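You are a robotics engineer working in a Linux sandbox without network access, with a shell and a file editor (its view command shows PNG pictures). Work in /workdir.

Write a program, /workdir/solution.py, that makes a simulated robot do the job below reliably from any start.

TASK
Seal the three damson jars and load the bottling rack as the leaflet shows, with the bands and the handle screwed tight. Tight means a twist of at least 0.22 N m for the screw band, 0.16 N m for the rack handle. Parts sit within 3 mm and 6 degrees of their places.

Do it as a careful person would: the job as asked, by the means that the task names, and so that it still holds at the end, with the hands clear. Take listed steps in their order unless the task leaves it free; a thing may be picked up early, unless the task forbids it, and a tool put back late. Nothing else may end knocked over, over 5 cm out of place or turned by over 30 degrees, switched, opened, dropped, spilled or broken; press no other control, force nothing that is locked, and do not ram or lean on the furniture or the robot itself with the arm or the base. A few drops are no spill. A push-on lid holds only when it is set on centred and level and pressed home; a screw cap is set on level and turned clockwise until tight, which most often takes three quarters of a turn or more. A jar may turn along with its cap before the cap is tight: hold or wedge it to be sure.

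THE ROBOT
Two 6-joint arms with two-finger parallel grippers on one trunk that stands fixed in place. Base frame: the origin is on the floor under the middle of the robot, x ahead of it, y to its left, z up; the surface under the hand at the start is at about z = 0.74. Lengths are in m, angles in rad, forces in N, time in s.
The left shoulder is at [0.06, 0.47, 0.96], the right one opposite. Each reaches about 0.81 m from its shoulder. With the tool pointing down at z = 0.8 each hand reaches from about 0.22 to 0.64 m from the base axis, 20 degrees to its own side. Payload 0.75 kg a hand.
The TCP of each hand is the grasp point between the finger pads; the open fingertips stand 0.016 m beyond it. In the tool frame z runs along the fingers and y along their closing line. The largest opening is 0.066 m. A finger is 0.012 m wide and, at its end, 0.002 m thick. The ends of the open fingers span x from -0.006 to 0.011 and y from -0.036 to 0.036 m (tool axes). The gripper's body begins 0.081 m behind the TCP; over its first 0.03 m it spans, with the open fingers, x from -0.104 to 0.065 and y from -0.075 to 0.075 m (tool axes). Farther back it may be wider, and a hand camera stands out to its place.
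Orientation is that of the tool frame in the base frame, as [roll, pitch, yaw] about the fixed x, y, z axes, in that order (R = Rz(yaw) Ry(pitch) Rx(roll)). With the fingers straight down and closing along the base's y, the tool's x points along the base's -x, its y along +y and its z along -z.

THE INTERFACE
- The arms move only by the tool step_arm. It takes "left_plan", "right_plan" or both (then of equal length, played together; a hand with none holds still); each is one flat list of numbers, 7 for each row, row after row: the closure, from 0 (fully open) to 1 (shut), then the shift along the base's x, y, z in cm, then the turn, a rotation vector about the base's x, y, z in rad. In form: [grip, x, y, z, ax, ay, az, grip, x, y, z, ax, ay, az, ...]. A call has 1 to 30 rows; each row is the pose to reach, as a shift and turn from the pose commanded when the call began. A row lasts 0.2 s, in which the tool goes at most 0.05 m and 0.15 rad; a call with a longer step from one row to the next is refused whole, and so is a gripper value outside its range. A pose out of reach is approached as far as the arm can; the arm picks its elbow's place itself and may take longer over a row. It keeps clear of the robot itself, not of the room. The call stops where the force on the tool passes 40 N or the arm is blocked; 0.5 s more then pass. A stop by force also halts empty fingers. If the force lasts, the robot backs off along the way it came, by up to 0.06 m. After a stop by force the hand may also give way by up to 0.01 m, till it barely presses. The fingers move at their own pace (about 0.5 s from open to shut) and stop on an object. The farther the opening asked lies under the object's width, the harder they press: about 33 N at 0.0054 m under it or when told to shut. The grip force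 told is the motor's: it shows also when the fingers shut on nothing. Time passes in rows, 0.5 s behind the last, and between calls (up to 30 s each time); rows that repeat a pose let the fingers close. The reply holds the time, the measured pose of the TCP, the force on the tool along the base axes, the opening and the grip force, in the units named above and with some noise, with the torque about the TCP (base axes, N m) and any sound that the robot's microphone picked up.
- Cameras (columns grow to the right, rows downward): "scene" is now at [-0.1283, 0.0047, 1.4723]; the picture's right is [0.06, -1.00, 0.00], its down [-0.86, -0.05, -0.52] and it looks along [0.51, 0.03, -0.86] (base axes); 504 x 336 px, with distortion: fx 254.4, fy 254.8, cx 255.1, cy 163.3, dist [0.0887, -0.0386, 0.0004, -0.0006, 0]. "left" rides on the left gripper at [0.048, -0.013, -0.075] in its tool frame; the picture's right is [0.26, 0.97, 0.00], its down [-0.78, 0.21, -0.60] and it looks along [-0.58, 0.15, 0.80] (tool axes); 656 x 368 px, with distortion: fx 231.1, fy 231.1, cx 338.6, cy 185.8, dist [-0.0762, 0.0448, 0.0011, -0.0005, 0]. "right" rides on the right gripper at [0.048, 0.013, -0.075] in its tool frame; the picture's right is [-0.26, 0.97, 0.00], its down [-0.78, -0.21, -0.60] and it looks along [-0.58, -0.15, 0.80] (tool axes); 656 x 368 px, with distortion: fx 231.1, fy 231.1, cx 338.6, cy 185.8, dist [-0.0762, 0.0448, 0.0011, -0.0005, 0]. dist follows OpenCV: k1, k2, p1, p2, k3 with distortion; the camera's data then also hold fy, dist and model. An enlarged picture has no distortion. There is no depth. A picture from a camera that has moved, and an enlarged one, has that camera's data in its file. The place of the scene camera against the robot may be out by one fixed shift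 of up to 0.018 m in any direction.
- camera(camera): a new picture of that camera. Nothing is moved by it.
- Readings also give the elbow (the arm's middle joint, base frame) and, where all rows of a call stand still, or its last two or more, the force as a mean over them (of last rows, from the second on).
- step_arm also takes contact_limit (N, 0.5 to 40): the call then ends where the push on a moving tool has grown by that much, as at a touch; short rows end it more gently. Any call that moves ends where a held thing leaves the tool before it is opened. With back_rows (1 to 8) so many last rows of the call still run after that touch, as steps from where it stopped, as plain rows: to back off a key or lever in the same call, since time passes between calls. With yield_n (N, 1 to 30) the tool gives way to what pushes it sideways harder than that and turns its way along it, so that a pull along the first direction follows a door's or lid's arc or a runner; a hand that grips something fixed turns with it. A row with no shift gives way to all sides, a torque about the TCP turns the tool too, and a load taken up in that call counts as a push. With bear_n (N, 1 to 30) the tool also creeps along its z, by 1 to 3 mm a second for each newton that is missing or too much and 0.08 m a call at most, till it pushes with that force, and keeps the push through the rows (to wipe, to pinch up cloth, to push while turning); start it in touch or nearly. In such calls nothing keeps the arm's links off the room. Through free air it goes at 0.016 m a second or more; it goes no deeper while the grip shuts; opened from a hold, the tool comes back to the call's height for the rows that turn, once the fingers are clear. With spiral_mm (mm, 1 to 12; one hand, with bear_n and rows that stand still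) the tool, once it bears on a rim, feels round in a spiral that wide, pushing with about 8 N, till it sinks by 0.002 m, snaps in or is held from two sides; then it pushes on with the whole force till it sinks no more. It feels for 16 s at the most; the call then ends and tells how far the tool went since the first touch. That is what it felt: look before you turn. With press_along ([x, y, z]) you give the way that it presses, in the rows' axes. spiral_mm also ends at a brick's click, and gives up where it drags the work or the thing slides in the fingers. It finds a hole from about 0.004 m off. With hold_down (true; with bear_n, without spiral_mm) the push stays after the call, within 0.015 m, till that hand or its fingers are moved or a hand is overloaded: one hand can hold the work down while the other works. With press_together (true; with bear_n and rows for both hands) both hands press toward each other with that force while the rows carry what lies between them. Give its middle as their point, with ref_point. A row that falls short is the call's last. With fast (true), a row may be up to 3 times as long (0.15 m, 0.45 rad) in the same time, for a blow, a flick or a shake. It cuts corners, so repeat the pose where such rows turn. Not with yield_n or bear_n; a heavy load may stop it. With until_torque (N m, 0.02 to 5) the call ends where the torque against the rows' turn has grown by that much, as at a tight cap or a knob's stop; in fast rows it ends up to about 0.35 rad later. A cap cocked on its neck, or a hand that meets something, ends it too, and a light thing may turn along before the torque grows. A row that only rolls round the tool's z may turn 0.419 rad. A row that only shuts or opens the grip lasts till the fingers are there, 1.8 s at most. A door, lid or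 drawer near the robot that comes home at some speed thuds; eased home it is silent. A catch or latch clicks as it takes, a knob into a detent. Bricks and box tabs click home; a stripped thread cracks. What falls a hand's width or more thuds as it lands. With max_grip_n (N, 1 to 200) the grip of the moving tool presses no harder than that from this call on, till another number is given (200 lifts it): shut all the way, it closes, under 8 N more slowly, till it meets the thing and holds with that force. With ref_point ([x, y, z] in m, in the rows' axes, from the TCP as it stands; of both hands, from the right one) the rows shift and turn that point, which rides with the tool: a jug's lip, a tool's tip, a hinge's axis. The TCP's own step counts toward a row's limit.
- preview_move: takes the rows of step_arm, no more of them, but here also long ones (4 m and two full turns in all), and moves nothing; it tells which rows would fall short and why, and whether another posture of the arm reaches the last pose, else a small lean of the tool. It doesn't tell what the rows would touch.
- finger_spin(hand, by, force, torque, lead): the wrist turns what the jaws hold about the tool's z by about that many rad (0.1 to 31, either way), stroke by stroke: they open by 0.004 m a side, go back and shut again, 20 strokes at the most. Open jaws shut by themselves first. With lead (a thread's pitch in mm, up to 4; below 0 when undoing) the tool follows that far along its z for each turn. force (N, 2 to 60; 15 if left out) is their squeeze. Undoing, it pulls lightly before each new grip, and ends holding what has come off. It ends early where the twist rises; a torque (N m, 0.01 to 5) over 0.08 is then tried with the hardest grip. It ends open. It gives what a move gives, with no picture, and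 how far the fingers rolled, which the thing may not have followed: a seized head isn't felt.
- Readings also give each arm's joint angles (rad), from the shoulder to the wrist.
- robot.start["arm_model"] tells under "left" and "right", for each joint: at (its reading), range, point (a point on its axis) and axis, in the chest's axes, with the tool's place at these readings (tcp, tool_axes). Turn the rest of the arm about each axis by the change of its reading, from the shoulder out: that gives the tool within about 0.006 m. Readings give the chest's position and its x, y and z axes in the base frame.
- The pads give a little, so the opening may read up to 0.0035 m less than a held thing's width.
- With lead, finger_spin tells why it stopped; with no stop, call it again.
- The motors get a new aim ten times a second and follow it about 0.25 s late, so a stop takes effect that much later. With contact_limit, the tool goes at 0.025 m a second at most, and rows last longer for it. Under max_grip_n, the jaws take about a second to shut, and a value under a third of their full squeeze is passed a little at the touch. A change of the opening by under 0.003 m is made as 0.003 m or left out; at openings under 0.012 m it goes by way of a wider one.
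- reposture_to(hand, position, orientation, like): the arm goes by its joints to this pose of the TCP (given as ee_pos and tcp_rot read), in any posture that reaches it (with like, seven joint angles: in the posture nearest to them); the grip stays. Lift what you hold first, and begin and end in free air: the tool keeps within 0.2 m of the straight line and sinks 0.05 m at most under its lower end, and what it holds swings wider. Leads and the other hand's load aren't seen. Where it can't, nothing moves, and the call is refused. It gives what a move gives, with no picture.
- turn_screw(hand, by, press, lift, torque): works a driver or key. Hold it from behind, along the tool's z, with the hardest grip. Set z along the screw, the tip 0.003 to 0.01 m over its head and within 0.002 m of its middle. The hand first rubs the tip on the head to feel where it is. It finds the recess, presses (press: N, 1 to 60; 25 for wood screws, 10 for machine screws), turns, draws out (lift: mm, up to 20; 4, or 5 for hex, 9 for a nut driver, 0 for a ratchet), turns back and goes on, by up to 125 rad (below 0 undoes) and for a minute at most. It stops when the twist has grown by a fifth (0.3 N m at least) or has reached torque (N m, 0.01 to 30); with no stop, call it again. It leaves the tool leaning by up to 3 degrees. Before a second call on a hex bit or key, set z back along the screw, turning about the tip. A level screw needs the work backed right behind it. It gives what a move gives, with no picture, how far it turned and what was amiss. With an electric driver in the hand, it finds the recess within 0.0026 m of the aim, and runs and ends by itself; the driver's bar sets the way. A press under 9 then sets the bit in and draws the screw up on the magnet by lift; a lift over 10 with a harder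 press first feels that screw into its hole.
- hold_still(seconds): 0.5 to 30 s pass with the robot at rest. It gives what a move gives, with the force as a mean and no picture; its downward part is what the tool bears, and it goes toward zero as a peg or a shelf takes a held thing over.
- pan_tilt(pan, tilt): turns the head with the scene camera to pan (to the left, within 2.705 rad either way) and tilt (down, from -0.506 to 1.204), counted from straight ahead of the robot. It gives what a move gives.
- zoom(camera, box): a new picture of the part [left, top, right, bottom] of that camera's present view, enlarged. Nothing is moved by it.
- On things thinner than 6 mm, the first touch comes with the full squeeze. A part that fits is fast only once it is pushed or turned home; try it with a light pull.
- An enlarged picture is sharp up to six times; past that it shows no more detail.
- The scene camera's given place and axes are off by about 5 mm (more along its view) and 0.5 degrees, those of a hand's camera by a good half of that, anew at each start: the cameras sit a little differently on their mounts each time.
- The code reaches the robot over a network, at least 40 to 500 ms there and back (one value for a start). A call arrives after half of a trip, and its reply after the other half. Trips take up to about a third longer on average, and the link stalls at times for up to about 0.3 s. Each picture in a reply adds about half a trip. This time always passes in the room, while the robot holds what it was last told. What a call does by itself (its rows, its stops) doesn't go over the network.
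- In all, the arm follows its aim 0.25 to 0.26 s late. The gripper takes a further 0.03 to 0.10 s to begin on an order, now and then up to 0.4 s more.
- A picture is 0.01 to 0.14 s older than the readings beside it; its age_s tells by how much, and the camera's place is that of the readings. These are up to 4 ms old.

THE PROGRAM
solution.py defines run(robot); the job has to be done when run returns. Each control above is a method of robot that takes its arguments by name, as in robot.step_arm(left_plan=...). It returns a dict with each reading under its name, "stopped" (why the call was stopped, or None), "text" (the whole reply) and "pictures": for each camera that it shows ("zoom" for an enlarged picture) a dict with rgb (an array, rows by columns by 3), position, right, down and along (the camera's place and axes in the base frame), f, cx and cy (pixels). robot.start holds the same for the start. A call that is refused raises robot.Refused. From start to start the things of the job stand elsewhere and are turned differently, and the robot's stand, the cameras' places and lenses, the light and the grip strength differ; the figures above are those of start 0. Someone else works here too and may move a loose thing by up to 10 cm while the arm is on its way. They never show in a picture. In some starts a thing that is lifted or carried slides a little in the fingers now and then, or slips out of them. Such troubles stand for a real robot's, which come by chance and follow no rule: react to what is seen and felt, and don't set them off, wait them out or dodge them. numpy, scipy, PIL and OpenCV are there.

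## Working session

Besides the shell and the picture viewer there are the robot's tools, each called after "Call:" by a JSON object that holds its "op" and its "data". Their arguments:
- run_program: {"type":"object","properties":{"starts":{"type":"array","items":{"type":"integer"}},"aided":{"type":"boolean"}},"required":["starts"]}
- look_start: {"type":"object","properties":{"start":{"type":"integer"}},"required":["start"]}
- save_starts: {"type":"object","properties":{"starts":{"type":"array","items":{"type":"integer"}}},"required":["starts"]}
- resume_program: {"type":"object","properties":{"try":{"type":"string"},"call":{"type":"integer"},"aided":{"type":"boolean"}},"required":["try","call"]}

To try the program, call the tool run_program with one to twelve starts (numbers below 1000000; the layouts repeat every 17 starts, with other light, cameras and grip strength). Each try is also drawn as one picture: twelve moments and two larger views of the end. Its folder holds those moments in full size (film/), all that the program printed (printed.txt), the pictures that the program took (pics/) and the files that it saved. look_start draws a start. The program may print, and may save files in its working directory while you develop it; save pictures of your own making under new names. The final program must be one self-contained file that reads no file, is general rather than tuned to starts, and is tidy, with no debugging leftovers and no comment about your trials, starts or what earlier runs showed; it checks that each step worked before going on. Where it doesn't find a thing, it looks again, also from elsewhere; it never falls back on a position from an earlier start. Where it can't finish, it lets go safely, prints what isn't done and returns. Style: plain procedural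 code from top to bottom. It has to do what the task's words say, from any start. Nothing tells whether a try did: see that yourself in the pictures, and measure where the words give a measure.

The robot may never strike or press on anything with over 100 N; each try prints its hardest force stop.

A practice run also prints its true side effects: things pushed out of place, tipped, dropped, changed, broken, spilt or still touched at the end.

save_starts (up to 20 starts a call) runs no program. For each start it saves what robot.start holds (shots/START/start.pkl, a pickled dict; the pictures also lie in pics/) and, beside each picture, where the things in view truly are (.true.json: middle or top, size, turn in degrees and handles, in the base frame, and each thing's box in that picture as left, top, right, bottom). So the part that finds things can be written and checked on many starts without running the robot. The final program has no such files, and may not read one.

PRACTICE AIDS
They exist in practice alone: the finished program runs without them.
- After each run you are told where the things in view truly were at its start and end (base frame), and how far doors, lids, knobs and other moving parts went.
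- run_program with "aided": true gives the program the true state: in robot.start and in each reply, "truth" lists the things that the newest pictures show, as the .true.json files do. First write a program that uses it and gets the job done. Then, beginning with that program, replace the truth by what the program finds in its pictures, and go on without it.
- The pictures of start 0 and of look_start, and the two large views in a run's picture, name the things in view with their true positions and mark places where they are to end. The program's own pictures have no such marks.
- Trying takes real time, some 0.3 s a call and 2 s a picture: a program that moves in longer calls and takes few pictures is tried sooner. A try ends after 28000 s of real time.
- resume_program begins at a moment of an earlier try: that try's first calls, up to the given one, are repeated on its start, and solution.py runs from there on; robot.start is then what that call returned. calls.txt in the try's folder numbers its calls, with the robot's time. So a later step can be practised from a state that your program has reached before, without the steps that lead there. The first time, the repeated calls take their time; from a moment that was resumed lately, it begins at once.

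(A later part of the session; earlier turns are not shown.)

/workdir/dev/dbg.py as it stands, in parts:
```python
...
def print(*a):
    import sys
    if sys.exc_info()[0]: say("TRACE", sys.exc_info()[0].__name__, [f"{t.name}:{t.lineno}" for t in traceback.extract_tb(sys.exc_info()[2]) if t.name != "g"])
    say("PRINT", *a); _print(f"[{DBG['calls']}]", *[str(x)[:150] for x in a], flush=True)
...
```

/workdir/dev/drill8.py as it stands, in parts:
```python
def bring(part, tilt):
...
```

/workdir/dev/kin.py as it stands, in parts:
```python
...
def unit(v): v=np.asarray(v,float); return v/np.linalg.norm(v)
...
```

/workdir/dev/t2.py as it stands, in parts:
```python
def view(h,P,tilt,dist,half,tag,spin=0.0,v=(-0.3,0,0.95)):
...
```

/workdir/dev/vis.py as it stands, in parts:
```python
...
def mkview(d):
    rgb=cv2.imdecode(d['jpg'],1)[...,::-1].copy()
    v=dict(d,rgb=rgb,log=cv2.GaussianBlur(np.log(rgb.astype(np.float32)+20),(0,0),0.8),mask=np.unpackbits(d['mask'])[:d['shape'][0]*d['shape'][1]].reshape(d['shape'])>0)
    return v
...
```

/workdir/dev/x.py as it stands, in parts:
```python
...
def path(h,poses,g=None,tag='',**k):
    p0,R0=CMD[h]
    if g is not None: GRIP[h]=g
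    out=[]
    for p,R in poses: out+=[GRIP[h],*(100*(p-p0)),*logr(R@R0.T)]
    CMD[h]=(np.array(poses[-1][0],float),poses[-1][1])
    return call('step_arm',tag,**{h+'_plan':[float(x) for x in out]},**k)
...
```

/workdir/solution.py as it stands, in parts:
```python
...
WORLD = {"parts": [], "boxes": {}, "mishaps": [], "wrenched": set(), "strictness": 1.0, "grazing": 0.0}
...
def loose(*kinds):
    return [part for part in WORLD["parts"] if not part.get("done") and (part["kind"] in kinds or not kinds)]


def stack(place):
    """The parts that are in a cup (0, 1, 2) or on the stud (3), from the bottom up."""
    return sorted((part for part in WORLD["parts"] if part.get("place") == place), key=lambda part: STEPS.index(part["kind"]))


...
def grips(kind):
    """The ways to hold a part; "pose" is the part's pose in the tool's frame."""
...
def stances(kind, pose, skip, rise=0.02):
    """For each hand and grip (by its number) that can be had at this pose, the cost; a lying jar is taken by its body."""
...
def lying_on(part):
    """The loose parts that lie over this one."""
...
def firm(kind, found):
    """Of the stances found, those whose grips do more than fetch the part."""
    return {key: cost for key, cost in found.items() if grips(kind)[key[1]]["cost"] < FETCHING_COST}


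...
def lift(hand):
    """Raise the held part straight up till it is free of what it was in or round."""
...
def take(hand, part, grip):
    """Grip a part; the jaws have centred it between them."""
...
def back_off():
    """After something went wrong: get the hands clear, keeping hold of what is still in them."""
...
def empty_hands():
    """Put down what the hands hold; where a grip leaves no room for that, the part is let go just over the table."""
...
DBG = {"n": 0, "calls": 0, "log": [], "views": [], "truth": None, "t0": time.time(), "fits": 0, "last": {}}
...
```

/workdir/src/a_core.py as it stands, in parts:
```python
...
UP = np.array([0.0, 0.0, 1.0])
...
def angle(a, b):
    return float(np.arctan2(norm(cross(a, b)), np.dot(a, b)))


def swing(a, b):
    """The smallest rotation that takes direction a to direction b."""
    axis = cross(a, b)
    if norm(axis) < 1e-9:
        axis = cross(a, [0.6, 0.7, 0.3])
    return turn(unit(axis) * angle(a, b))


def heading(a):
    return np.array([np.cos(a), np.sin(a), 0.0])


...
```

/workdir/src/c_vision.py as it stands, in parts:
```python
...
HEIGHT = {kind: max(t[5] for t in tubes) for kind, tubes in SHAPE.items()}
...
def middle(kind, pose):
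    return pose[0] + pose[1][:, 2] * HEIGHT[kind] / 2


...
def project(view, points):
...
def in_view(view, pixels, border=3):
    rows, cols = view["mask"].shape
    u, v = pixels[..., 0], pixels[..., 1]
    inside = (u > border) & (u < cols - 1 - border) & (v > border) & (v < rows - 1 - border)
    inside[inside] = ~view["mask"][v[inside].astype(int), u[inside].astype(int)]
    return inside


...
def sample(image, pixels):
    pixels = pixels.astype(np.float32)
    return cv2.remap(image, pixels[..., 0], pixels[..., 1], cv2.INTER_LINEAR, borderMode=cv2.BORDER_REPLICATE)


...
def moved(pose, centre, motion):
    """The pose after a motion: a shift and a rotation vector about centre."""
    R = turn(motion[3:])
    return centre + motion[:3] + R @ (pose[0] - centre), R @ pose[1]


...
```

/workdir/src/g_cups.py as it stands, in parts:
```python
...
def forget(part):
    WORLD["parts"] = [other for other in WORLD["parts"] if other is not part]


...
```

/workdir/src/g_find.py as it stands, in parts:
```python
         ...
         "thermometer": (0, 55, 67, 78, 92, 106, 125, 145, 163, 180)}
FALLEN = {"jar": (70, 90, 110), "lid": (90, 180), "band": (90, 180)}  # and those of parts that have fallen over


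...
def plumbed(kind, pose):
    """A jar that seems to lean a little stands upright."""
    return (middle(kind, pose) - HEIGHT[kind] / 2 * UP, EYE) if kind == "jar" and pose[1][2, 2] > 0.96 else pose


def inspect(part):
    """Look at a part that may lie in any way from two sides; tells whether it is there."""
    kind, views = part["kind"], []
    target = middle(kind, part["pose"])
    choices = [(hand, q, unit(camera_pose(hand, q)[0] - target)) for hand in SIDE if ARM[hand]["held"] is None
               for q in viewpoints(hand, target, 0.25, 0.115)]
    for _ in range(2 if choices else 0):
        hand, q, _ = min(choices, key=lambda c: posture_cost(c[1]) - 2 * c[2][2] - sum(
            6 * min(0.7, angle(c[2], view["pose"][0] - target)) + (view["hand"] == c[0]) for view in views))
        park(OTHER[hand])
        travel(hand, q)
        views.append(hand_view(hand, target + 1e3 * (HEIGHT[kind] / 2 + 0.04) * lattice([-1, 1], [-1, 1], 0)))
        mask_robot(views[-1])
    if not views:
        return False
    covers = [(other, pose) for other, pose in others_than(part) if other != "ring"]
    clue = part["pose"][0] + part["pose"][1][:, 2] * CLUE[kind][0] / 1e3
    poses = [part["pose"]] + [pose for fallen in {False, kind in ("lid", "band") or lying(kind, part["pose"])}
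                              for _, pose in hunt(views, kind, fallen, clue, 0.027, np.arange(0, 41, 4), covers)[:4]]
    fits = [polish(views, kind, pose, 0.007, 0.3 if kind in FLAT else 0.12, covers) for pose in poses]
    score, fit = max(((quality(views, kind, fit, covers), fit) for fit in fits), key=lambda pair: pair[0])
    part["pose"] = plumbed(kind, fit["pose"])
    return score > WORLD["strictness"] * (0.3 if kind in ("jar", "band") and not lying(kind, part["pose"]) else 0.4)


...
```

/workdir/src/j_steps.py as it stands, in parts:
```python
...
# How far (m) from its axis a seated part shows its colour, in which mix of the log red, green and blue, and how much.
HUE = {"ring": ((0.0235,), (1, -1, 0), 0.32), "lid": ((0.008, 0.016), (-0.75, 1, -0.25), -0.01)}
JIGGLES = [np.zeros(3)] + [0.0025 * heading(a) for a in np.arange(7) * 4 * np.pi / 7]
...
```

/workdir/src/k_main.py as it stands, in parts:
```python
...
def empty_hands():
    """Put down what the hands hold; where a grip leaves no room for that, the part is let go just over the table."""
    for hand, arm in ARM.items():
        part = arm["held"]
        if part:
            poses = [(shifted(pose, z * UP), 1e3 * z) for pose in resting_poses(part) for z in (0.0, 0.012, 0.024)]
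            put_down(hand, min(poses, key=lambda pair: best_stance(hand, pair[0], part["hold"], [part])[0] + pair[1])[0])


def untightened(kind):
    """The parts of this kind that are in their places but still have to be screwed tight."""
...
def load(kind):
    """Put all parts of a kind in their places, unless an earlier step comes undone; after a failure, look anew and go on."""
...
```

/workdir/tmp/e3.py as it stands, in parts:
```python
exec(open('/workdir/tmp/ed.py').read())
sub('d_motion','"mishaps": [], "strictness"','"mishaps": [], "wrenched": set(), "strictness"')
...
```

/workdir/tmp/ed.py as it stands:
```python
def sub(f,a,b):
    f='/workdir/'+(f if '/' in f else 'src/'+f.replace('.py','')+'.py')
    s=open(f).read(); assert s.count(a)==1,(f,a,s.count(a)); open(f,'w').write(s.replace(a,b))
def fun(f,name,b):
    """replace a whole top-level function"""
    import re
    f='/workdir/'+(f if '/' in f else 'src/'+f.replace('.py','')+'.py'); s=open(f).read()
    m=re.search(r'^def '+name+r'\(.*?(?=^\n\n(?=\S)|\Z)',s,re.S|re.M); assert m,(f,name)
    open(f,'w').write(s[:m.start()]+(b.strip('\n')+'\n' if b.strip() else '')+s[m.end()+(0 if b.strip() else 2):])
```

```bash
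cd /workdir; cat > tmp/lid2.py <<'E'
exec(open('/workdir/dev/vis.py').read())
data=pickle.load(open('/workdir/tmp/lids.pkl','rb'))
mix=np.array([-0.75,1,-0.25])
def ringv(view,pose,r,z):
    pts=np.array([pose[0]+pose[1]@(r*heading(a)+z*UP) for a in np.arange(48)*np.pi/24]); px=project(view,pts); ok=in_view(view,px)
    return np.median(sample(view['log'],px[None,ok])[0]@mix) if ok.sum()>5 else np.nan
for run,t,vs,pose in data:
    for d in vs:
        v=mkview(d)
        print(run,'%3d'%t,np.array([100*ringv(v,pose,r/1e3,0.0092) for r in (3,7,11,15,18,20,22,23.5,25)]).round(0), round(float(unit(v['pose'][0]-pose[0])[2]),2))
E
python3 tmp/lid2.py
```

```text
184   0 [22. 22. 22. 22. 22. 22. 14. 13. 14.] 1.0
184   0 [19. 19. 20. 20. 20. 20. 20. 20. 18.] 0.73
184 180 [15. 14. 14. 14. 14. 14. 12. 15. 19.] 1.0
184 180 [12. 12. 12. 13. 13. 13. 16. 16. 15.] 0.73
184   0 [21. 21. 21. 21. 21. 21. 15. 15. 13.] 0.94
184   0 [ 9.  8.  9.  9.  8.  9.  8.  8. 11.] 0.72
184   0 [22. 22. 22. 22. 21. 22. 14. 14. 14.] 1.0
184   0 [4. 5. 5. 5. 6. 5. 5. 6. 6.] 0.77
232   0 [24. 24. 24. 24. 24. 24. 16. 16. 16.] 0.99
232   0 [20. 20. 20. 20. 20. 19. 19. 19. 17.] 0.73
232 180 [17. 16. 16. 16. 16. 14. 15. 17. 21.] 0.98
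232 180 [14. 14. 14. 15. 16. 16. 19. 20. 19.] 0.73
232   0 [23. 23. 23. 23. 22. 23. 15. 15. 16.] 0.98
232   0 [18. 18. 20. 20. 21. 19. 18. 17. 18.] 0.73
232   0 [24. 23. 23. 23. 23. 24. 15. 15. 16.] 1.0
232   0 [23. 23. 22. 23. 22. 22. 21. 20. 17.] 0.73
237   0 [22. 22. 22. 22. 22. 23. 15. 14. 15.] 1.0
237   0 [19. 20. 19. 20. 19. 19. 18. 17. 16.] 0.73
237 180 [15. 15. 14. 15. 15. 13. 14. 15. 21.] 1.0
237 180 [14. 14. 14. 14. 15. 15. 18. 18. 16.] 0.73
237   0 [22. 22. 22. 21. 22. 22. 16. 15. 15.] 0.99
237   0 [19. 19. 20. 20. 20. 20. 19. 19. 17.] 0.71
237   0 [19. 15. 12. 13. 13. 13. 10. 10. 10.] 0.94
237   0 [ 5.  5.  6.  6.  6.  7.  7. 13. 16.] 0.72
```

```bash
cd /workdir; sed -n 90,140p dev/dbg.py | cut -c1-260; cat > tmp/lid3.py <<'E'
exec(open('/workdir/dev/vis.py').read())
import re
mix=np.array([-0.75,1,-0.25])
def ringv(view,pose,r,z):
    pts=np.array([pose[0]+pose[1]@(r*heading(a)+z*UP) for a in np.arange(48)*np.pi/24]); px=project(view,pts); ok=in_view(view,px)
    return np.median(sample(view['log'],px[None,ok])[0]@mix) if ok.sum()>5 else np.nan
data=[]
for run in sorted(glob.glob('/workdir/runs/0[345]*')):
    if not os.path.exists(run+'/log.pkl') or not os.path.exists(run+'/debug.txt') or '056_' in run: continue
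    txt=open(run+'/debug.txt').read(); ms=list(re.finditer(r'inspect v(\d+) lid (\w+) (.*)\n',txt))
    if not ms: continue
    L=pickle.load(open(run+'/log.pkl','rb'))
    for m in ms:
        i=int(m.group(1)); pose=L['views'][i]['fits'][-1]['fit']['pose']; v=mkview(L['views'][i])
        data.append((run[-12:],0,[L['views'][i],L['views'][i+1]],pose))
        print(run[-12:],m.group(2),np.array([100*ringv(v,pose,r/1e3,0.0092) for r in (3,7,11,15,18,20,22,23.5,25)]).round(0), round(float(unit(v['pose'][0]-pose[0])@pose[1][:,2]),2), m.group(3)[-12:])
pickle.dump(data,open('/workdir/tmp/lids2.pkl','wb'))
E
python3 tmp/lid3.py
```

```text
    if best:
        s, _, f, views, covers = max(best)
        for v in views: keep_view(v)["fits"].append(dict(parts=[(part["kind"], f["pose"])], now=[(part["kind"], f["pose"])], covers=covers, fit=f))
        say(f"  inspect v{views[0]['id']} {part['kind']} {ok}", [round(float(b[0]), 2) for b in best], show(part))
    return ok
def show(part):
    k = part["kind"]; m = middle(k, part["pose"]); t = truth_near(k, m - WORLD.get("d", 0))
    return f"{k} {(m * 1e3).round().astype(int).tolist()} tilt {np.degrees(angle(part['pose'][1][:, 2], UP)):.0f}" + (f" err {((m - WORLD.get('d', 0)) * 1e3 - t[0]).round(1).tolist()} t{t[2]}" if t else "")
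_bearings = get_bearings
def get_bearings():
    _bearings(); t = truth_near("rack", np.zeros(3))
    if t: WORLD["d"] = np.r_[WORLD["rack"]["pose"][0][:2] - np.array(t[0][:2]) / 1e3, 0]
    say("bearings", WORLD.get("d", np.zeros(3)) * 1e3, "head", (compose(WORLD["head error"], WORLD["rack"]["pose"])[0] - WORLD["rack"]["pose"][0]) * 1e3, turn_of(WORLD["head error"][1]) * 1e3)

def wrap(name, before=None, after=None):
    f = globals()[name]
    def g(*a, **k):
        if before: before(*a, **k)
        r = f(*a, **k)
        if after: after(r, *a, **k)
        return r
    globals()[name] = g
def mark(*a, **k): DBG["snaps"] = DBG.get("snaps", 0) + 1; snap(f"{DBG['calls']}")
def truth_of(kind, p):
    T = [t for t in DBG.get("truth_now") or [] if NAMES.get(t["name"]) == kind and norm(np.array(t["centre"]) - p) < 0.06]
    t = min(T, key=lambda t: norm(np.array(t["centre"]) - p)) if T else None
    return f"{kind}:{(np.array(t['centre']) * 1e3).round().astype(int).tolist()} y{t['yaw']:.0f} t{t['tilt']}" if t else ""
def truths(part): return truth_of(part["kind"], middle(part["kind"], part["pose"])) + " " + (truth_of("jar", part["pose"][0] - 0.04 * UP) if part["kind"] in FLAT else "")
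wrap("next_move", mark, lambda r, kind: say("PLAN", show(r[0]), r[1][0], "lean", round(np.degrees(grips(r[0]["kind"])[r[1][1]]["lean"])), "w", grips(r[0]["kind"])[r[1][1]]["width"], "->", r[2] if isinstance(r[2], int) else (r[2][0] * 1e3, r[2][1][:, 2])))
wrap("grasp", None, lambda r, hand, part, grip, tool, force: say("gripped", show(part), "width", ARM[hand]["width"], "force", DBG["last"][hand + "_grasp_force"], "off", (r[0] + r[1] @ grip["pad"] - compose(facing(part["pose"], grip, r), (grip["pad"], EYE))[0])
wrap("height_over", None, lambda r, hand, seat: say("  over", (compose(tool_pose(hand), ARM[hand]["held"]["grip"])[0] - seat[0]) * 1e3))
wrap("settle", None, lambda r, hand, pose, point, slack, *a: slack[0] < 0.001 and say("  settled %.1f" % r, (compose(tool_pose(hand), (point, EYE))[0] - compose(pose, (point, EYE))[0]) * 1e3))
wrap("sits", None, lambda r, hand, part, place: say("SITS", r, part["kind"], (part["pose"][0] - seat_of(part["kind"], place)[0]) * 1e3, "tilt %.1f" % np.degrees(angle(part["pose"][1][:, 2], UP)), truths(part)))
wrap("twist", None, lambda r, reply, hand, axis: say("  twist %.2f" % r, "roll lag %.0f" % ((ARM[hand]["aim"] - ARM[hand]["q"])[5] * 1e3), "z %.1f" % (tool_pose(hand)[0][2] * 1e3), "w", ARM[hand]["width"], *[truth_of(k, tool_pose(hand)[0] - dz * UP) for k, dz 
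wrap("strokes", mark, lambda r, part: say("STROKE", r[0][0], round(np.degrees(r[0][1]["lean"])), round(np.degrees(STROKE_STEP * (len(r[0][2]) - 1)))))
wrap("wrench_stance", None, lambda r, part: say("WRENCH", r[0], round(np.degrees(r[1]["lean"])), "toward %.2f" % (r[3] * rz(-0.3) @ r[2][1][:, 1] @ ((WORLD["rack"]["pose"][0] - part["pose"][0]) * [1, 1, 0]) / 0.0662)))
wrap("shows", None, lambda r, view, kind, place: say("SHOWS", r, kind, place, "v", view.get("id")))
wrap("gone", None, lambda r, view, part: r and say("GONE", show(part)))
wrap("close_in", None, lambda r, *a: r > 2.5 and say("  closed in %.1f" % r))
wrap("run_down", None, lambda r, part, most: say("RAN", round(np.degrees(r[0])), r[1]))
wrap("tighten", None, lambda r, part: say("TIGHT", r[0] if max(r[1]) > 0.34 else None))
wrap("straighten", lambda band, place: say("STRAIGHTEN", place, (band["pose"][0] - seat_of("band", place)[0]) * 1e3, np.degrees(band["pose"][1][:, 2]), truths(band)), lambda r, band, place: say("STRAIGHTENED", r))
wrap("draw_in", lambda hand: ARM[hand]["weight"] > 1 and say("  load %.1f" % (1e3 * shoulder_load(hand, ARM[hand]["q"], ARM[hand]["weight"]))), lambda r, hand: r and say("DRAWN IN", tool_pose(hand)[0] * 1e3, truth_of("jar", tool_pose(hand)[0] - 0.06 * UP)))
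wrap("centre_ring", lambda *a: (mark(), say("CENTRE RING")))
wrap("survey", lambda wary: say("SURVEY", wary), lambda r, wary: say("surveyed, missing", {k: missing(k) for k in COUNT if missing(k)}))
wrap("search_table", None, lambda r, view, wary: say("searched, missing", {k: missing(k) for k in COUNT if missing(k)}))
if os.path.exists("debug.txt"): os.remove("debug.txt")
038_start140 True [21. 21. 21. 21. 21. 21. 14. 14. 14.] 1.0 .7, -0.8] t0
038_start140 True [21. 21. 21. 21. 21. 20. 19. 16. 14.] 0.94 0.1, 0.3] t0
039_start155 True [24. 25. 24. 24. 23. 23. 16. 16. 16.] 0.99 .4, -0.0] t0
039_start155 True [24. 25. 25. 24. 24. 25. 17. 16. 15.] 1.0 .5, -0.4] t0
040_start170 True [23. 23. 23. 22. 23. 22. 15. 15. 14.] 1.0 1.7, 0.2] t0
041_start194 True [22. 22. 22. 22. 22. 22. 19. 19. 17.] 0.93 .6, -0.8] t0
041_start202 True [23. 24. 23. 23. 24. 24. 17. 17. 18.] 1.0 0.3, 1.0] t0
s/045_start0 True [21. 12.  7.  8. 10.  7.  5.  6.  7.] 0.94 .6, -2.1] t0
/045_start14 True [22. 22. 21. 22. 22. 23. 15. 15. 16.] 1.0 0.7, 1.2] t0
s/045_start3 True [20. 20. 20. 20. 20. 20. 15. 16. 15.] 0.95 .4, -0.3] t0
s/045_start3 True [23. 22. 23. 22. 22. 22. 14. 14. 14.] 1.0 0.3, 0.3] t0
s/045_start9 True [26. 26. 22. 26. 26. 26. 18. 18. 18.] 0.99 2.1, 1.1] t0
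s/046_start0 True [20. 13.  7.  9.  8. 18. 12. 10.  7.] 0.95 .9, -1.8] t0
/046_start10 True [18. 18. 18. 18. 18. 17. 14. 14. 14.] 0.84 2.1, 1.9] t0
/046_start14 True [22. 22. 22. 22. 21. 22. 14. 14. 16.] 0.99 0.4, 1.6] t0
s/046_start9 True [14. 14. 14. 14. 15. 14. 14. 14. 20.] 0.83 .4, -0.5] t0
```

```bash
cd /workdir; cat > tmp/e57.py <<'E'
exec(open('/workdir/tmp/ed.py').read())
sub('g_find','''FALLEN = {"jar": (70, 90, 110), "lid": (90, 180), "band": (90, 180)}  # and those of parts that have fallen over
''','''FALLEN = {"jar": (70, 90, 110), "lid": (90,), "band": (90, 180)}  # and those of parts that have fallen over
GREEN = (-0.75, 1, -0.25)  # the colour of a lid's glass, as a mix of the log red, green and blue
''')
sub('g_find','''def inspect(part):''','''def side_up(view, pose, likely):
    """A lid's pose, whose outline is the same either way up; seen square on, its underside is greenest at the rim."""
    centre, axis = middle("lid", pose), pose[1][:, 2] * np.copysign(1, pose[1][:, 2] @ likely)
    facing_us = unit(view["pose"][0] - centre) @ axis
    if abs(facing_us) > 0.97:
        axis, circle = np.sign(facing_us) * axis, np.array([pose[1] @ heading(a) for a in np.arange(48) * np.pi / 24])
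        pixels = project(view, centre + axis * HEIGHT["lid"] / 2 + np.array([0.011 * circle, 0.025 * circle]))
        hub, rim = np.median(sample(view["log"], pixels) @ GREEN, axis=1)
        axis = -axis if rim > hub + 0.02 else axis
    return centre - axis * HEIGHT["lid"] / 2, swing(UP, axis)


def inspect(part):''')
sub('g_find','''    part["pose"] = plumbed(kind, fit["pose"])
    return score >''','''    part["pose"] = side_up(views[0], fit["pose"], part["pose"][1][:, 2]) if kind == "lid" else plumbed(kind, fit["pose"])
    return score >''')
sub('j_steps','''"lid": ((0.008, 0.016), (-0.75, 1, -0.25), -0.01)}''','''"lid": ((0.008, 0.016), GREEN, -0.01)}''')
sub('k_main','''[part])[0] + pair[1])[0])
''','''[part])[0] + pair[1])[0])
            if part["kind"] == "lid" and not inspect(part):
                forget(part)
''')
E
python3 tmp/e57.py; cat > tmp/lid4.py <<'E'
exec(open('/workdir/dev/vis.py').read())
for f in ('lids','lids2'):
  print([(t,int(round(np.degrees(angle(side_up(mkview(vs[0]),p,UP)[1][:,2],UP))))) for run,t,vs,pose in pickle.load(open(f'/workdir/tmp/{f}.pkl','rb')) for p in [pose,moved(pose,middle('lid',pose),np.r_[0,0,0,np.pi,0,0])]])
E
python3 tmp/lid4.py; cat src/d_motion.py src/e_space.py | head -380
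```

```text
[(0, 0), (0, 0), (180, 179), (180, 179), (0, 2), (0, 2), (0, 0), (0, 0), (0, 2), (0, 2), (180, 179), (180, 179), (0, 1), (0, 1), (0, 2), (0, 2), (0, 3), (0, 3), (180, 178), (180, 178), (0, 1), (0, 1), (0, 1), (0, 1)]
[(0, 1), (0, 1), (0, 3), (0, 3), (0, 1), (0, 1), (0, 0), (0, 0), (0, 1), (0, 1), (0, 3), (0, 3), (0, 1), (0, 1), (0, 0), (0, 0), (0, 0), (0, 0), (0, 1), (0, 1), (0, 0), (0, 0), (0, 5), (0, 5), (0, 0), (0, 0), (0, 3), (0, 3), (0, 2), (0, 2), (0, 1), (0, 1)]


# ---------------------------------------------------------------- moving the arms

WORLD = {"parts": [], "boxes": {}, "mishaps": [], "wrenched": set(), "strictness": 1.0, "grazing": 0.0}
# The joints are springs with friction: N m per rad, and the sag and half dead band in rad (per m of gravity lever).
STIFFNESS = np.array([43.0, 265.0, 227.0, 10.6, 37.1, 10.4])
SAG = np.array([0.0, 0.076, 0.04, 0.45, 0.45, 0.0])
DEAD_BAND = np.array([0.002, 0.008, 0.0065, 0.003, 0.0045, 0.003])
BAND_PER_SAG = np.array([0.0, 0.53, 0.4, 0.0, 0.0, 0.0])
SHOULDER_LAG = 0.075  # further behind its command than this, the shoulder has no torque left to lift the arm
EASY_LOAD, HARD_LOAD = 0.032, 0.035  # the shoulder's sag at which it lifts with ease, and at which it may not lift at all
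JOINT_SCATTER = np.array([0.0013, 0.0018, 0.0027, 0.0025, 0.0025, 0.0022])
FAR_OFF = np.array([0.025] * 3 + [0.12] * 3)  # m and rad by which a free tool never misses its goal
NO_PUSH = np.zeros(6)


def read_pose(reply, hand):
    return np.array(reply[hand + "_ee_pos"]), Rotation.from_euler("xyz", reply[hand + "_tcp_rot"]).as_matrix()


def take_readings(reply):
    """Note the jaws' openings and the joint angles; these come in coarse steps, so the tool's pose refines them."""
    for hand, arm in ARM.items():
        if hand + "_ee_pos" in reply:
            rough, weights = np.delete(reply[hand + "_joint angles"], 2), np.array([6, 6, 6, 0.6, 0.6, 0.6])
            (p, R), (p0, R0) = read_pose(reply, hand), forward(hand, rough)
            J, miss = weights[:, None] * jacobian(hand, rough), weights * np.r_[p - p0, turn_of(R @ R0.T)]
            arm["q"] = rough + np.linalg.solve(J.T @ J + np.eye(6), J.T @ miss)
            arm["width"] = reply[hand + "_gripper_width"]


def order(name, **arguments):
    try:
        reply = getattr(WORLD["robot"], name)(**arguments)
    except WORLD["robot"].Refused as refusal:
        raise RuntimeError(f"{name} was refused: {refusal}") from None
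    take_readings(reply)
    return reply


def press(force):
    """The push (force and torque) of a tool that presses down with this force."""
    return np.r_[-force * UP, 0, 0, 0]


def jacobian(hand, q, point=(0.0, 0.0, 0.0)):
    """How a point of the tool shifts, and the tool turns, with each joint."""
    p, R, axes, points = chain(hand, q)
    return np.vstack([np.cross(axes, p + R @ point - points).T, axes.T])


def aim_for(hand, q, way, push=NO_PUSH):
    """The command that leaves the readings at q, each joint coming its way (1, -1, 0), while the tool exerts push."""
    arm = ARM[hand]
    sag = SAG * gravity_levers(q) - jacobian(hand, q).T @ (push + np.r_[0, 0, arm["weight"], 0, 0, 0]) / STIFFNESS
    return q - sag - arm["sag"] + way * (DEAD_BAND + BAND_PER_SAG * np.abs(sag) + arm["band"])


def shoulder_load(hand, q, weight):
    """How far (rad) the shoulder sags under the arm and a weight (N) in the hand."""
    return SAG[1] * gravity_levers(q)[1] + weight * norm((forward(hand, q)[0] - SHOULDER[hand])[:2]) / STIFFNESS[1]


def send(hand, aims, **options):
    """Command joint angles one after the other, a row each; steps too long for a row are divided."""
    arm, poses, last = ARM[hand], [], ARM[hand]["aim"]
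    for aim in aims:
        a, b = forward(hand, last), forward(hand, aim)
        n = int(max(norm(b[0] - a[0]) / 0.042, norm(turn_of(b[1] @ a[1].T)) / 0.135)) + 1
        poses += [last + (aim - last) * (i + 1) / n for i in range(n)]
        last = aim
    while poses:
        start, plan = forward(hand, arm["aim"]), []
        for aim in poses[:30]:
            p, R = forward(hand, aim)
            plan += [arm["closure"], *(100 * (p - start[0])), *turn_of(R @ start[1].T)]
        reply = order("step_arm", **{hand + "_plan": [float(x) for x in plan]}, **options)
        arm["aim"], poses = poses[:30][-1], poses[30:]
        trouble = reply["stopped"] or any("out of reach" in key for key in reply)
        if trouble:
            arm["aim"], arm["lost"] = aim_for(hand, arm["q"], 0), True
            raise RuntimeError(f"the {hand} arm was stopped: {reply['stopped'] or 'out of reach'}")
    return reply


def recover_command(hand):
    """After a stop the arm's command is not known; give it an absolute one where it stands."""
    arm = ARM[hand]
    aim = aim_for(hand, np.clip(arm["q"], JOINT_MIN, JOINT_MAX), 0)
    p, R = forward(hand, aim)
    order("reposture_to", hand=hand, position=p.tolist(), orientation=Rotation.from_matrix(R).as_euler("xyz").tolist(),
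          like=np.insert(aim, 2, 0.0).tolist())
    arm["aim"], arm["lost"] = aim, False


def drive(hand, path, push=NO_PUSH, free=True, **options):
    """Lead the readings through the joint angles of path. In free air, the miss teaches the arm's sag and friction."""
    arm = ARM[hand]
    at, way, run, aims = arm["q"].copy(), np.zeros(6), np.zeros(6), []
    for q in path:
        step = np.where(np.abs(q - at) > 0.0005, q - at, 0)
        run = np.where(step * run < 0, 0, run) + step
        way = np.sign(run)
        if not aims:
            aims.append(aim_for(hand, at, 0.8 * way, push))
        spare = SHOULDER_LAG - (at - aim_for(hand, at, -1, push))[1]
        rows = int(max(0.0, -step[1]) / max(0.006, 1.4 * spare)) + 1
        aims += [aim_for(hand, at + step * (i + 1) / rows, way, push) for i in range(rows)]
        at = at + step
    reply = send(hand, aims + [aims[-1], aim_for(hand, at, 0, push)], **options)
    if free and (np.abs(jacobian(hand, at) @ (arm["q"] - at)) > FAR_OFF).any():
        arm["lost"] = True
        raise RuntimeError(f"the {hand} arm has not got where it was sent")
    if free:
        miss = np.clip(arm["q"] - at, -0.01, 0.01) * (np.abs(run) > 0.004)
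        arm["sag"] = np.clip(arm["sag"] + 0.2 * miss, -0.015, 0.015)
        arm["band"] = np.clip(arm["band"] - 0.1 * way * miss, -0.5 * DEAD_BAND, DEAD_BAND)
    return reply


def reachable(hand, pose):
    """Joint angles for a pose; where that is just out of reach, the tool leans a little, its wrist towards the shoulder."""
    hinge = unit(cross(pose[1][:, 2], pose[0] - SHOULDER[hand]))
    for lean in (0.0, 0.012, 0.025, 0.04, 0.06, 0.09):
        q = joints_for(hand, (pose[0], turn(lean * hinge) @ pose[1]), -OVERRUN)
        if q is not None:
            return q
    raise RuntimeError(f"the {hand} arm cannot reach there")


def between(a, b, share):
    """The pose this share of the way from a to b."""
    return a[0] + share * (b[0] - a[0]), turn(share * turn_of(b[1] @ a[1].T)) @ a[1]


def line_to(hand, pose, step):
    """Joint angles along the straight way from the fingers' present pose."""
    start = tool_pose(hand)
    n = int(max(norm(pose[0] - start[0]) / step, norm(turn_of(pose[1] @ start[1].T)) / 0.1)) + 1
    path = [joints_for(hand, between(start, pose, (i + 1) / n)) for i in range(n - 1)]
    return [q for q in path if q is not None] + [reachable(hand, pose)]


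def glide(hand, pose, step=0.012, **options):
    return drive(hand, line_to(hand, pose, step), **options)


def settle(hand, pose, point, slack, tries=6, up=UP):
    """Bring a point of the tool to within slack (m along x, y and up, and rad) of its place in pose.

    Every joint that moves adds its own scatter, so each try moves those that give it the best chance.
    """
    goal, scale = pose[0] + pose[1] @ point, np.diag(1 / np.r_[slack, slack[3], 3 * slack[3]])
    scale[:2, 2] = -up[:2] / slack[:2]
    for attempt in range(tries + 1):
        q, now = ARM[hand]["q"], tool_pose(hand)
        miss = scale @ np.r_[goal - now[0] - now[1] @ point, turn_of(pose[1] @ now[1].T)]
        if norm(miss) < 1 + 0.7 * attempt / tries or attempt == tries:
            return norm(miss)
        J, choices = scale @ jacobian(hand, q, point), []
        for pick in range(1, 64):
            used = np.array([pick >> j & 1 for j in range(6)], bool)
            step = np.zeros(6)
            step[used] = np.linalg.solve(J[:, used].T @ J[:, used] + 100 * np.eye(used.sum()), J[:, used].T @ miss)
            rest, spread = miss - J @ step, (J * used * JOINT_SCATTER ** 2) @ J.T + 0.3 * np.eye(6)
            choices.append((rest @ np.linalg.solve(spread, rest) + np.linalg.slogdet(spread)[1], step))
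        drive(hand, [q + min(choices, key=lambda choice: choice[0])[1]])


def set_jaws(hand, width, force=200):
    """Open the jaws to a width, or with width 0 shut them with no more than this force; gives the opening."""
    ARM[hand]["closure"] = float(np.clip(1 - width / MAX_OPENING, 0, 1))
    send(hand, [ARM[hand]["aim"]] * (3 if width else 5), max_grip_n=force)
    return ARM[hand]["width"]


def start_arms(robot):
    WORLD["robot"] = robot
    for hand in SIDE:
        lens = read_view(robot.start["pictures"][hand])
        mount = compose(invert(read_pose(robot.start, hand)), lens["pose"])
        ARM[hand] = {"lens": lens, "mount": mount, "fingers": invert(mount), "errors": np.zeros(24), "closure": 0.0,
                     "sag": np.zeros(6), "band": np.zeros(6), "weight": 0.0, "lost": True, "held": None}
    take_readings(robot.start)
    for hand in SIDE:
        recover_command(hand)


# ---------------------------------------------------------------- free space

PAD = 0.0023  # the middle of the fingertips lies this far along the tool's x
TIP = 0.016
DECK = (np.array([-0.1, 0.0, 0.7]), EYE), np.array([0.272, 0.8, 0.135])
PEDESTALS = np.array(list(SHOULDER.values())) - 0.13 * UP, 0.135  # balls that the robot keeps its hands out of
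WALL = (np.array([0.4, -0.82, 1.0]), EYE), np.array([1.0, 0.2, 1.0])
PARK = np.array([0.0, -0.28, 1.85, 0.0, 1.57, 0.0])


def finger_section(back, width, side):
    """The corners of a finger's cross-section this far (mm) behind its tip, in the tool's frame."""
    return [(x / 1e3, side * (width / 2 + y / 1e3), TIP - back / 1e3)
            for x in (-2.6 - 0.385 * back, 7.1 + 0.25 * back) for y in (0.1 * back, min(1.7 + 0.5 * back, 27))]


def hand_spheres(width):
    """Spheres (x, y, z, radius in the tool's frame) that cover the gripper, its camera and the wrist."""
    spheres = []
    for side in (-1, 1):
        for back in (0, 4, 9, 15, 22, 30, 39, 49, 60, 72):
            a, b, c, d = np.array(finger_section(back, width, side))
            spheres += [(*p, 0.0) for p in (a, b, c, d, (a + c) / 2, (b + d) / 2)]
    body = [(0, y, -85, 23) for y in (-56, -28, 0, 28, 56)] + [(52, y, -82, 17) for y in (-14, 14)]
    body += [(30, 0, -95, 22), (-50, 0, -110, 29), (-80, 0, -112, 31)] + [(0, 0, z, 38) for z in (-120, -160, -200)]
    return np.vstack([spheres, np.array(body) / 1e3])


def part_spheres(kind):
    """Points over a part's outside, as spheres of no size in its own frame."""
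    rims = [r * heading(a) + z * UP for _, _, _, r, z0, z1, _ in SHAPE[kind]
            for z in np.linspace(z0, z1, int((z1 - z0) / 0.015) + 2)
            for a in np.linspace(0, 2 * np.pi, 12 if r > 0.01 else 4, endpoint=False)]
    return np.column_stack([rims, np.zeros(len(rims))])


def carried(pose, spheres):
    return np.column_stack([pose[0] + spheres[:, :3] @ pose[1].T, spheres[:, 3]])


def gap_to_part(spheres, kind, pose):
    """The least distance from the spheres to a part; below zero they are in it."""
    P = (spheres[:, :3] - pose[0]) @ pose[1]
    x, y, r_in, r_out, z0, z1 = np.array([t[:6] for t in SHAPE[kind]]).T[:, :, None]
    r = np.hypot(P[:, 0] - x, P[:, 1] - y)
    dr, dz = np.maximum(r - r_out, np.where(r_in > 0.01, r_in - r, -1)), np.maximum(z0 - P[:, 2], P[:, 2] - z1)
    outside = np.hypot(np.maximum(dr, 0), np.maximum(dz, 0))
    return float((outside + np.minimum(np.maximum(dr, dz), 0) - spheres[:, 3]).min())


def gap_to_box(spheres, pose, half):
    d = np.abs((spheres[:, :3] - pose[0]) @ pose[1]) - half
    return float((np.linalg.norm(np.maximum(d, 0), axis=1) + np.minimum(d.max(1), 0) - spheres[:, 3]).min())


def gap_to_boxes(spheres, *names):
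    return min([1.0] + [gap_to_box(spheres, *box) for name in names for box in WORLD["boxes"].get(name, ())])


def gap(spheres, skip=(), enough=0.03):
    """The least distance, up to enough, from the spheres to the things on the table and the room around it."""
    low, high = spheres[:, :3].min(0) - 0.04 - enough, spheres[:, :3].max(0) + 0.04 + enough
    gaps = [gap_to_box(spheres, *DECK) - 0.01, gap_to_box(spheres, *WALL), gap_to_boxes(spheres, *WORLD["boxes"])]
    gaps += [(np.linalg.norm(spheres[:, :3] - p, axis=1) - spheres[:, 3]).min() - PEDESTALS[1] for p in PEDESTALS[0]]
    for part in WORLD["parts"]:
        p = part["pose"][0]
        if not part.get("hand") and not any(part is other for other in skip):
            if (p > low - SIZE[part["kind"]]).all() and (p < high + SIZE[part["kind"]]).all():
                gaps.append(gap_to_part(spheres, part["kind"], part["pose"]))
    return min(enough, min(gaps) + WORLD["grazing"])


def no_room(text):
    """The error for a step that finds no room; till a step works, the hands may graze things by a little more."""
    WORLD["grazing"] = min(0.006, WORLD["grazing"] + 0.002)
    return RuntimeError(text)


def headroom(spheres):
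    return float((spheres[:, 2] - spheres[:, 3]).min()) - TABLE


def arm_spheres(hand, q, spheres):
    """Spheres over the forearm and all that the tool carries, at readings q."""
    elbow, wrist = chain(hand, q)[3][2:4]
    forearm = [(*(elbow + share * (wrist - elbow)), 0.04) for share in (0.0, 0.25, 0.5, 0.75)]
    return np.vstack([carried(tool_pose(hand, q), spheres), forearm])


def tool_spheres(hand):
    """The gripper as it is, with the part it holds."""
    spheres, part = hand_spheres(ARM[hand]["width"]), ARM[hand]["held"]
    return spheres if part is None else np.vstack([spheres, carried(part["grip"], part_spheres(part["kind"]))])


def raised(hand, q, height):
    """Joint angles that lift the tool straight up, or where that is out of reach, by the shoulder."""
    pose = tool_pose(hand, q)
    higher = joints_for(hand, shifted(pose, height * UP))
    if higher is not None and np.abs(higher - q).max() < 0.8:
        return higher
    return q - np.array([0, height / max(0.25, norm((pose[0] - SHOULDER[hand])[:2])), 0, 0, 0, 0])


def by_neck(kind, grip):
    return kind == "jar" and grip["width"] < 2 * RADIUS[kind] - 0.002


def upright(hand, q):
    """Joint angles like q at which a jar that is held by its neck is upright."""
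    part = ARM[hand]["held"]
    if part is None or not by_neck(part["kind"], part["hold"]):
        return q
    p, R = tool_pose(hand, q)
    level = joints_for(hand, (p, swing(R @ part["grip"][1][:, 2], UP) @ R))
    return level if level is not None and np.abs(level - q).max() < 1.0 else q


def joint_path(hand, stations):
    """Steps of a row's length from one set of joint angles to the next."""
    path = []
    for a, b in zip(stations, stations[1:]):
        n = int(max(norm(forward(hand, b)[0] - forward(hand, a)[0]) / 0.03, np.abs(b - a).max() / 0.12)) + 1
        path += [upright(hand, a + (b - a) * (i + 1) / n) for i in range(n)]
    return path


def climb(hand, q, level):
    """Joint angles from q straight up, step by step, till the tool is at this level over the table."""
    way = [q]
    while tool_pose(hand, way[-1])[0][2] < TABLE + level and len(way) < 16:
        way.append(raised(hand, way[-1], 0.025))
    return way


def travel(hand, goal):
    """Take the arm to joint angles goal, over whatever stands in the way."""
    if ARM[hand]["lost"]:
        recover_command(hand)
    start, spheres, best = ARM[hand]["q"], tool_spheres(hand), (-np.inf, None)

    def room(q):
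        around = arm_spheres(hand, q, spheres)
        return min(gap(around), headroom(around))

    ends = [(tool_pose(hand, q)[0], min(room(q), 0.02) - 0.002) for q in (start, goal)]
    for level in (0.0, 0.06, 0.1, 0.14, 0.18, 0.22, 0.26, 0.3, 0.34):
        up, down = climb(hand, start, level), climb(hand, goal, level)[::-1]
        path = joint_path(hand, up + up[1:][-1:] + down[:-1][:1] + down)
        rooms = np.array([room(q) for q in path])
        needs = [min([0.02] + [need + 0.3 * norm((tool_pose(hand, q)[0] - p)[:2]) for p, need in ends]) for q in path]
        spare = (rooms - needs).min()
        if spare > best[0] and rooms.min() > min(ends[0][1], ends[1][1], 0.006) - 0.003:
            best = spare, path
        if spare >= 0:
            break
    if best[1] is None:
        raise no_room(f"no free way for the {hand} arm")
    drive(hand, best[1])


def park(hand):
    goal = upright(hand, PARK)
    if np.abs(ARM[hand]["q"] - goal).max() > 0.1:
        travel(hand, goal)
```

```bash
cd /workdir; { sed -n '1,13p' dev/drill8.py; cat <<'E'
_load = load
def load(kind):
    if kind == "lid" and not DBG.get("flipped"):
        DBG["flipped"] = True
        for k in ("lid", "band"):
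            try:
                part = min((p for p in loose(k) if not lying_on(p)), key=lambda p: min(stances(k, p["pose"], [p]).values(), default=99))
                bring(part, 90); bring(part, 180); forget(part); print("DRILL flipped", k)
            except Exception as e: print("DRILL", repr(e)); back_off(); empty_hands()
    if kind == "band" and not DBG.get("stolen"):
        DBG["stolen"] = True
        try:
            best = min((c, key, place) for place in range(3) for key, c in firm("lid", stances("lid", stack(place)[-1]["pose"], stack(place))).items())
            lid = stack(best[2])[-1]; phantom = dict(lid); hand, grip = best[1][0], grips("lid")[best[1][1]]
            lid.pop("done"); lid.pop("place")
            globals()["stance"], keep = (lambda h, p, g, skip, rise=0.02: keep(h, p, g, skip + stack(best[2]), rise)), stance
            take(hand, lid, grip); globals()["stance"] = keep
            lift(hand); empty_hands(); WORLD["mishaps"].pop(); forget(lid); WORLD["parts"].append(phantom); print("DRILL stole lid", best[2])
        except Exception as e: print("DRILL", repr(e)); back_off(); empty_hands()
    _load(kind)
E
} > dev/drill9.py; sed -n '11,15p' dev/drill9.py | cut -c1-100; cat build.sh; ./build.sh dev dev/drill9.py; python3 -c "import ast;ast.parse(open('solution.py').read())"; tail -3 solution.py
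```

```text
                if c < best[0]: best = c, key, pose
    c, key, pose = best; say("BRING", kind, tilt, round(c, 1), key[0], round(np.degrees(grips(kind)[
    take(key[0], part, grips(kind)[key[1]]); lift(key[0]); put_down(key[0], pose); WORLD["mishaps"].
_load = load
def load(kind):
#!/bin/sh
# ./build.sh            -> final solution.py
# [SNAP=file] ./build.sh dev [files] -> with logging (and an experiment's run())
cd /workdir
if [ "$1" = dev ]; then shift; cat src/[a-z]_*.py dev/dbg.py "$@" > solution.py; echo "run = guarded(run)" >> solution.py
  if [ -n "$SNAP" ]; then echo "SNAP = '$(base64 -w0 $SNAP)'" >> solution.py; python3 -c "import pickle,sys;print('resume at call',pickle.load(open('$SNAP','rb'))[2])"; else echo "SNAP = None" >> solution.py; fi
else cat src/[a-z]_*.py > solution.py; fi
python3 -m py_compile solution.py && wc -l solution.py
2755 solution.py
    _load(kind)
run = guarded(run)
SNAP = None
```

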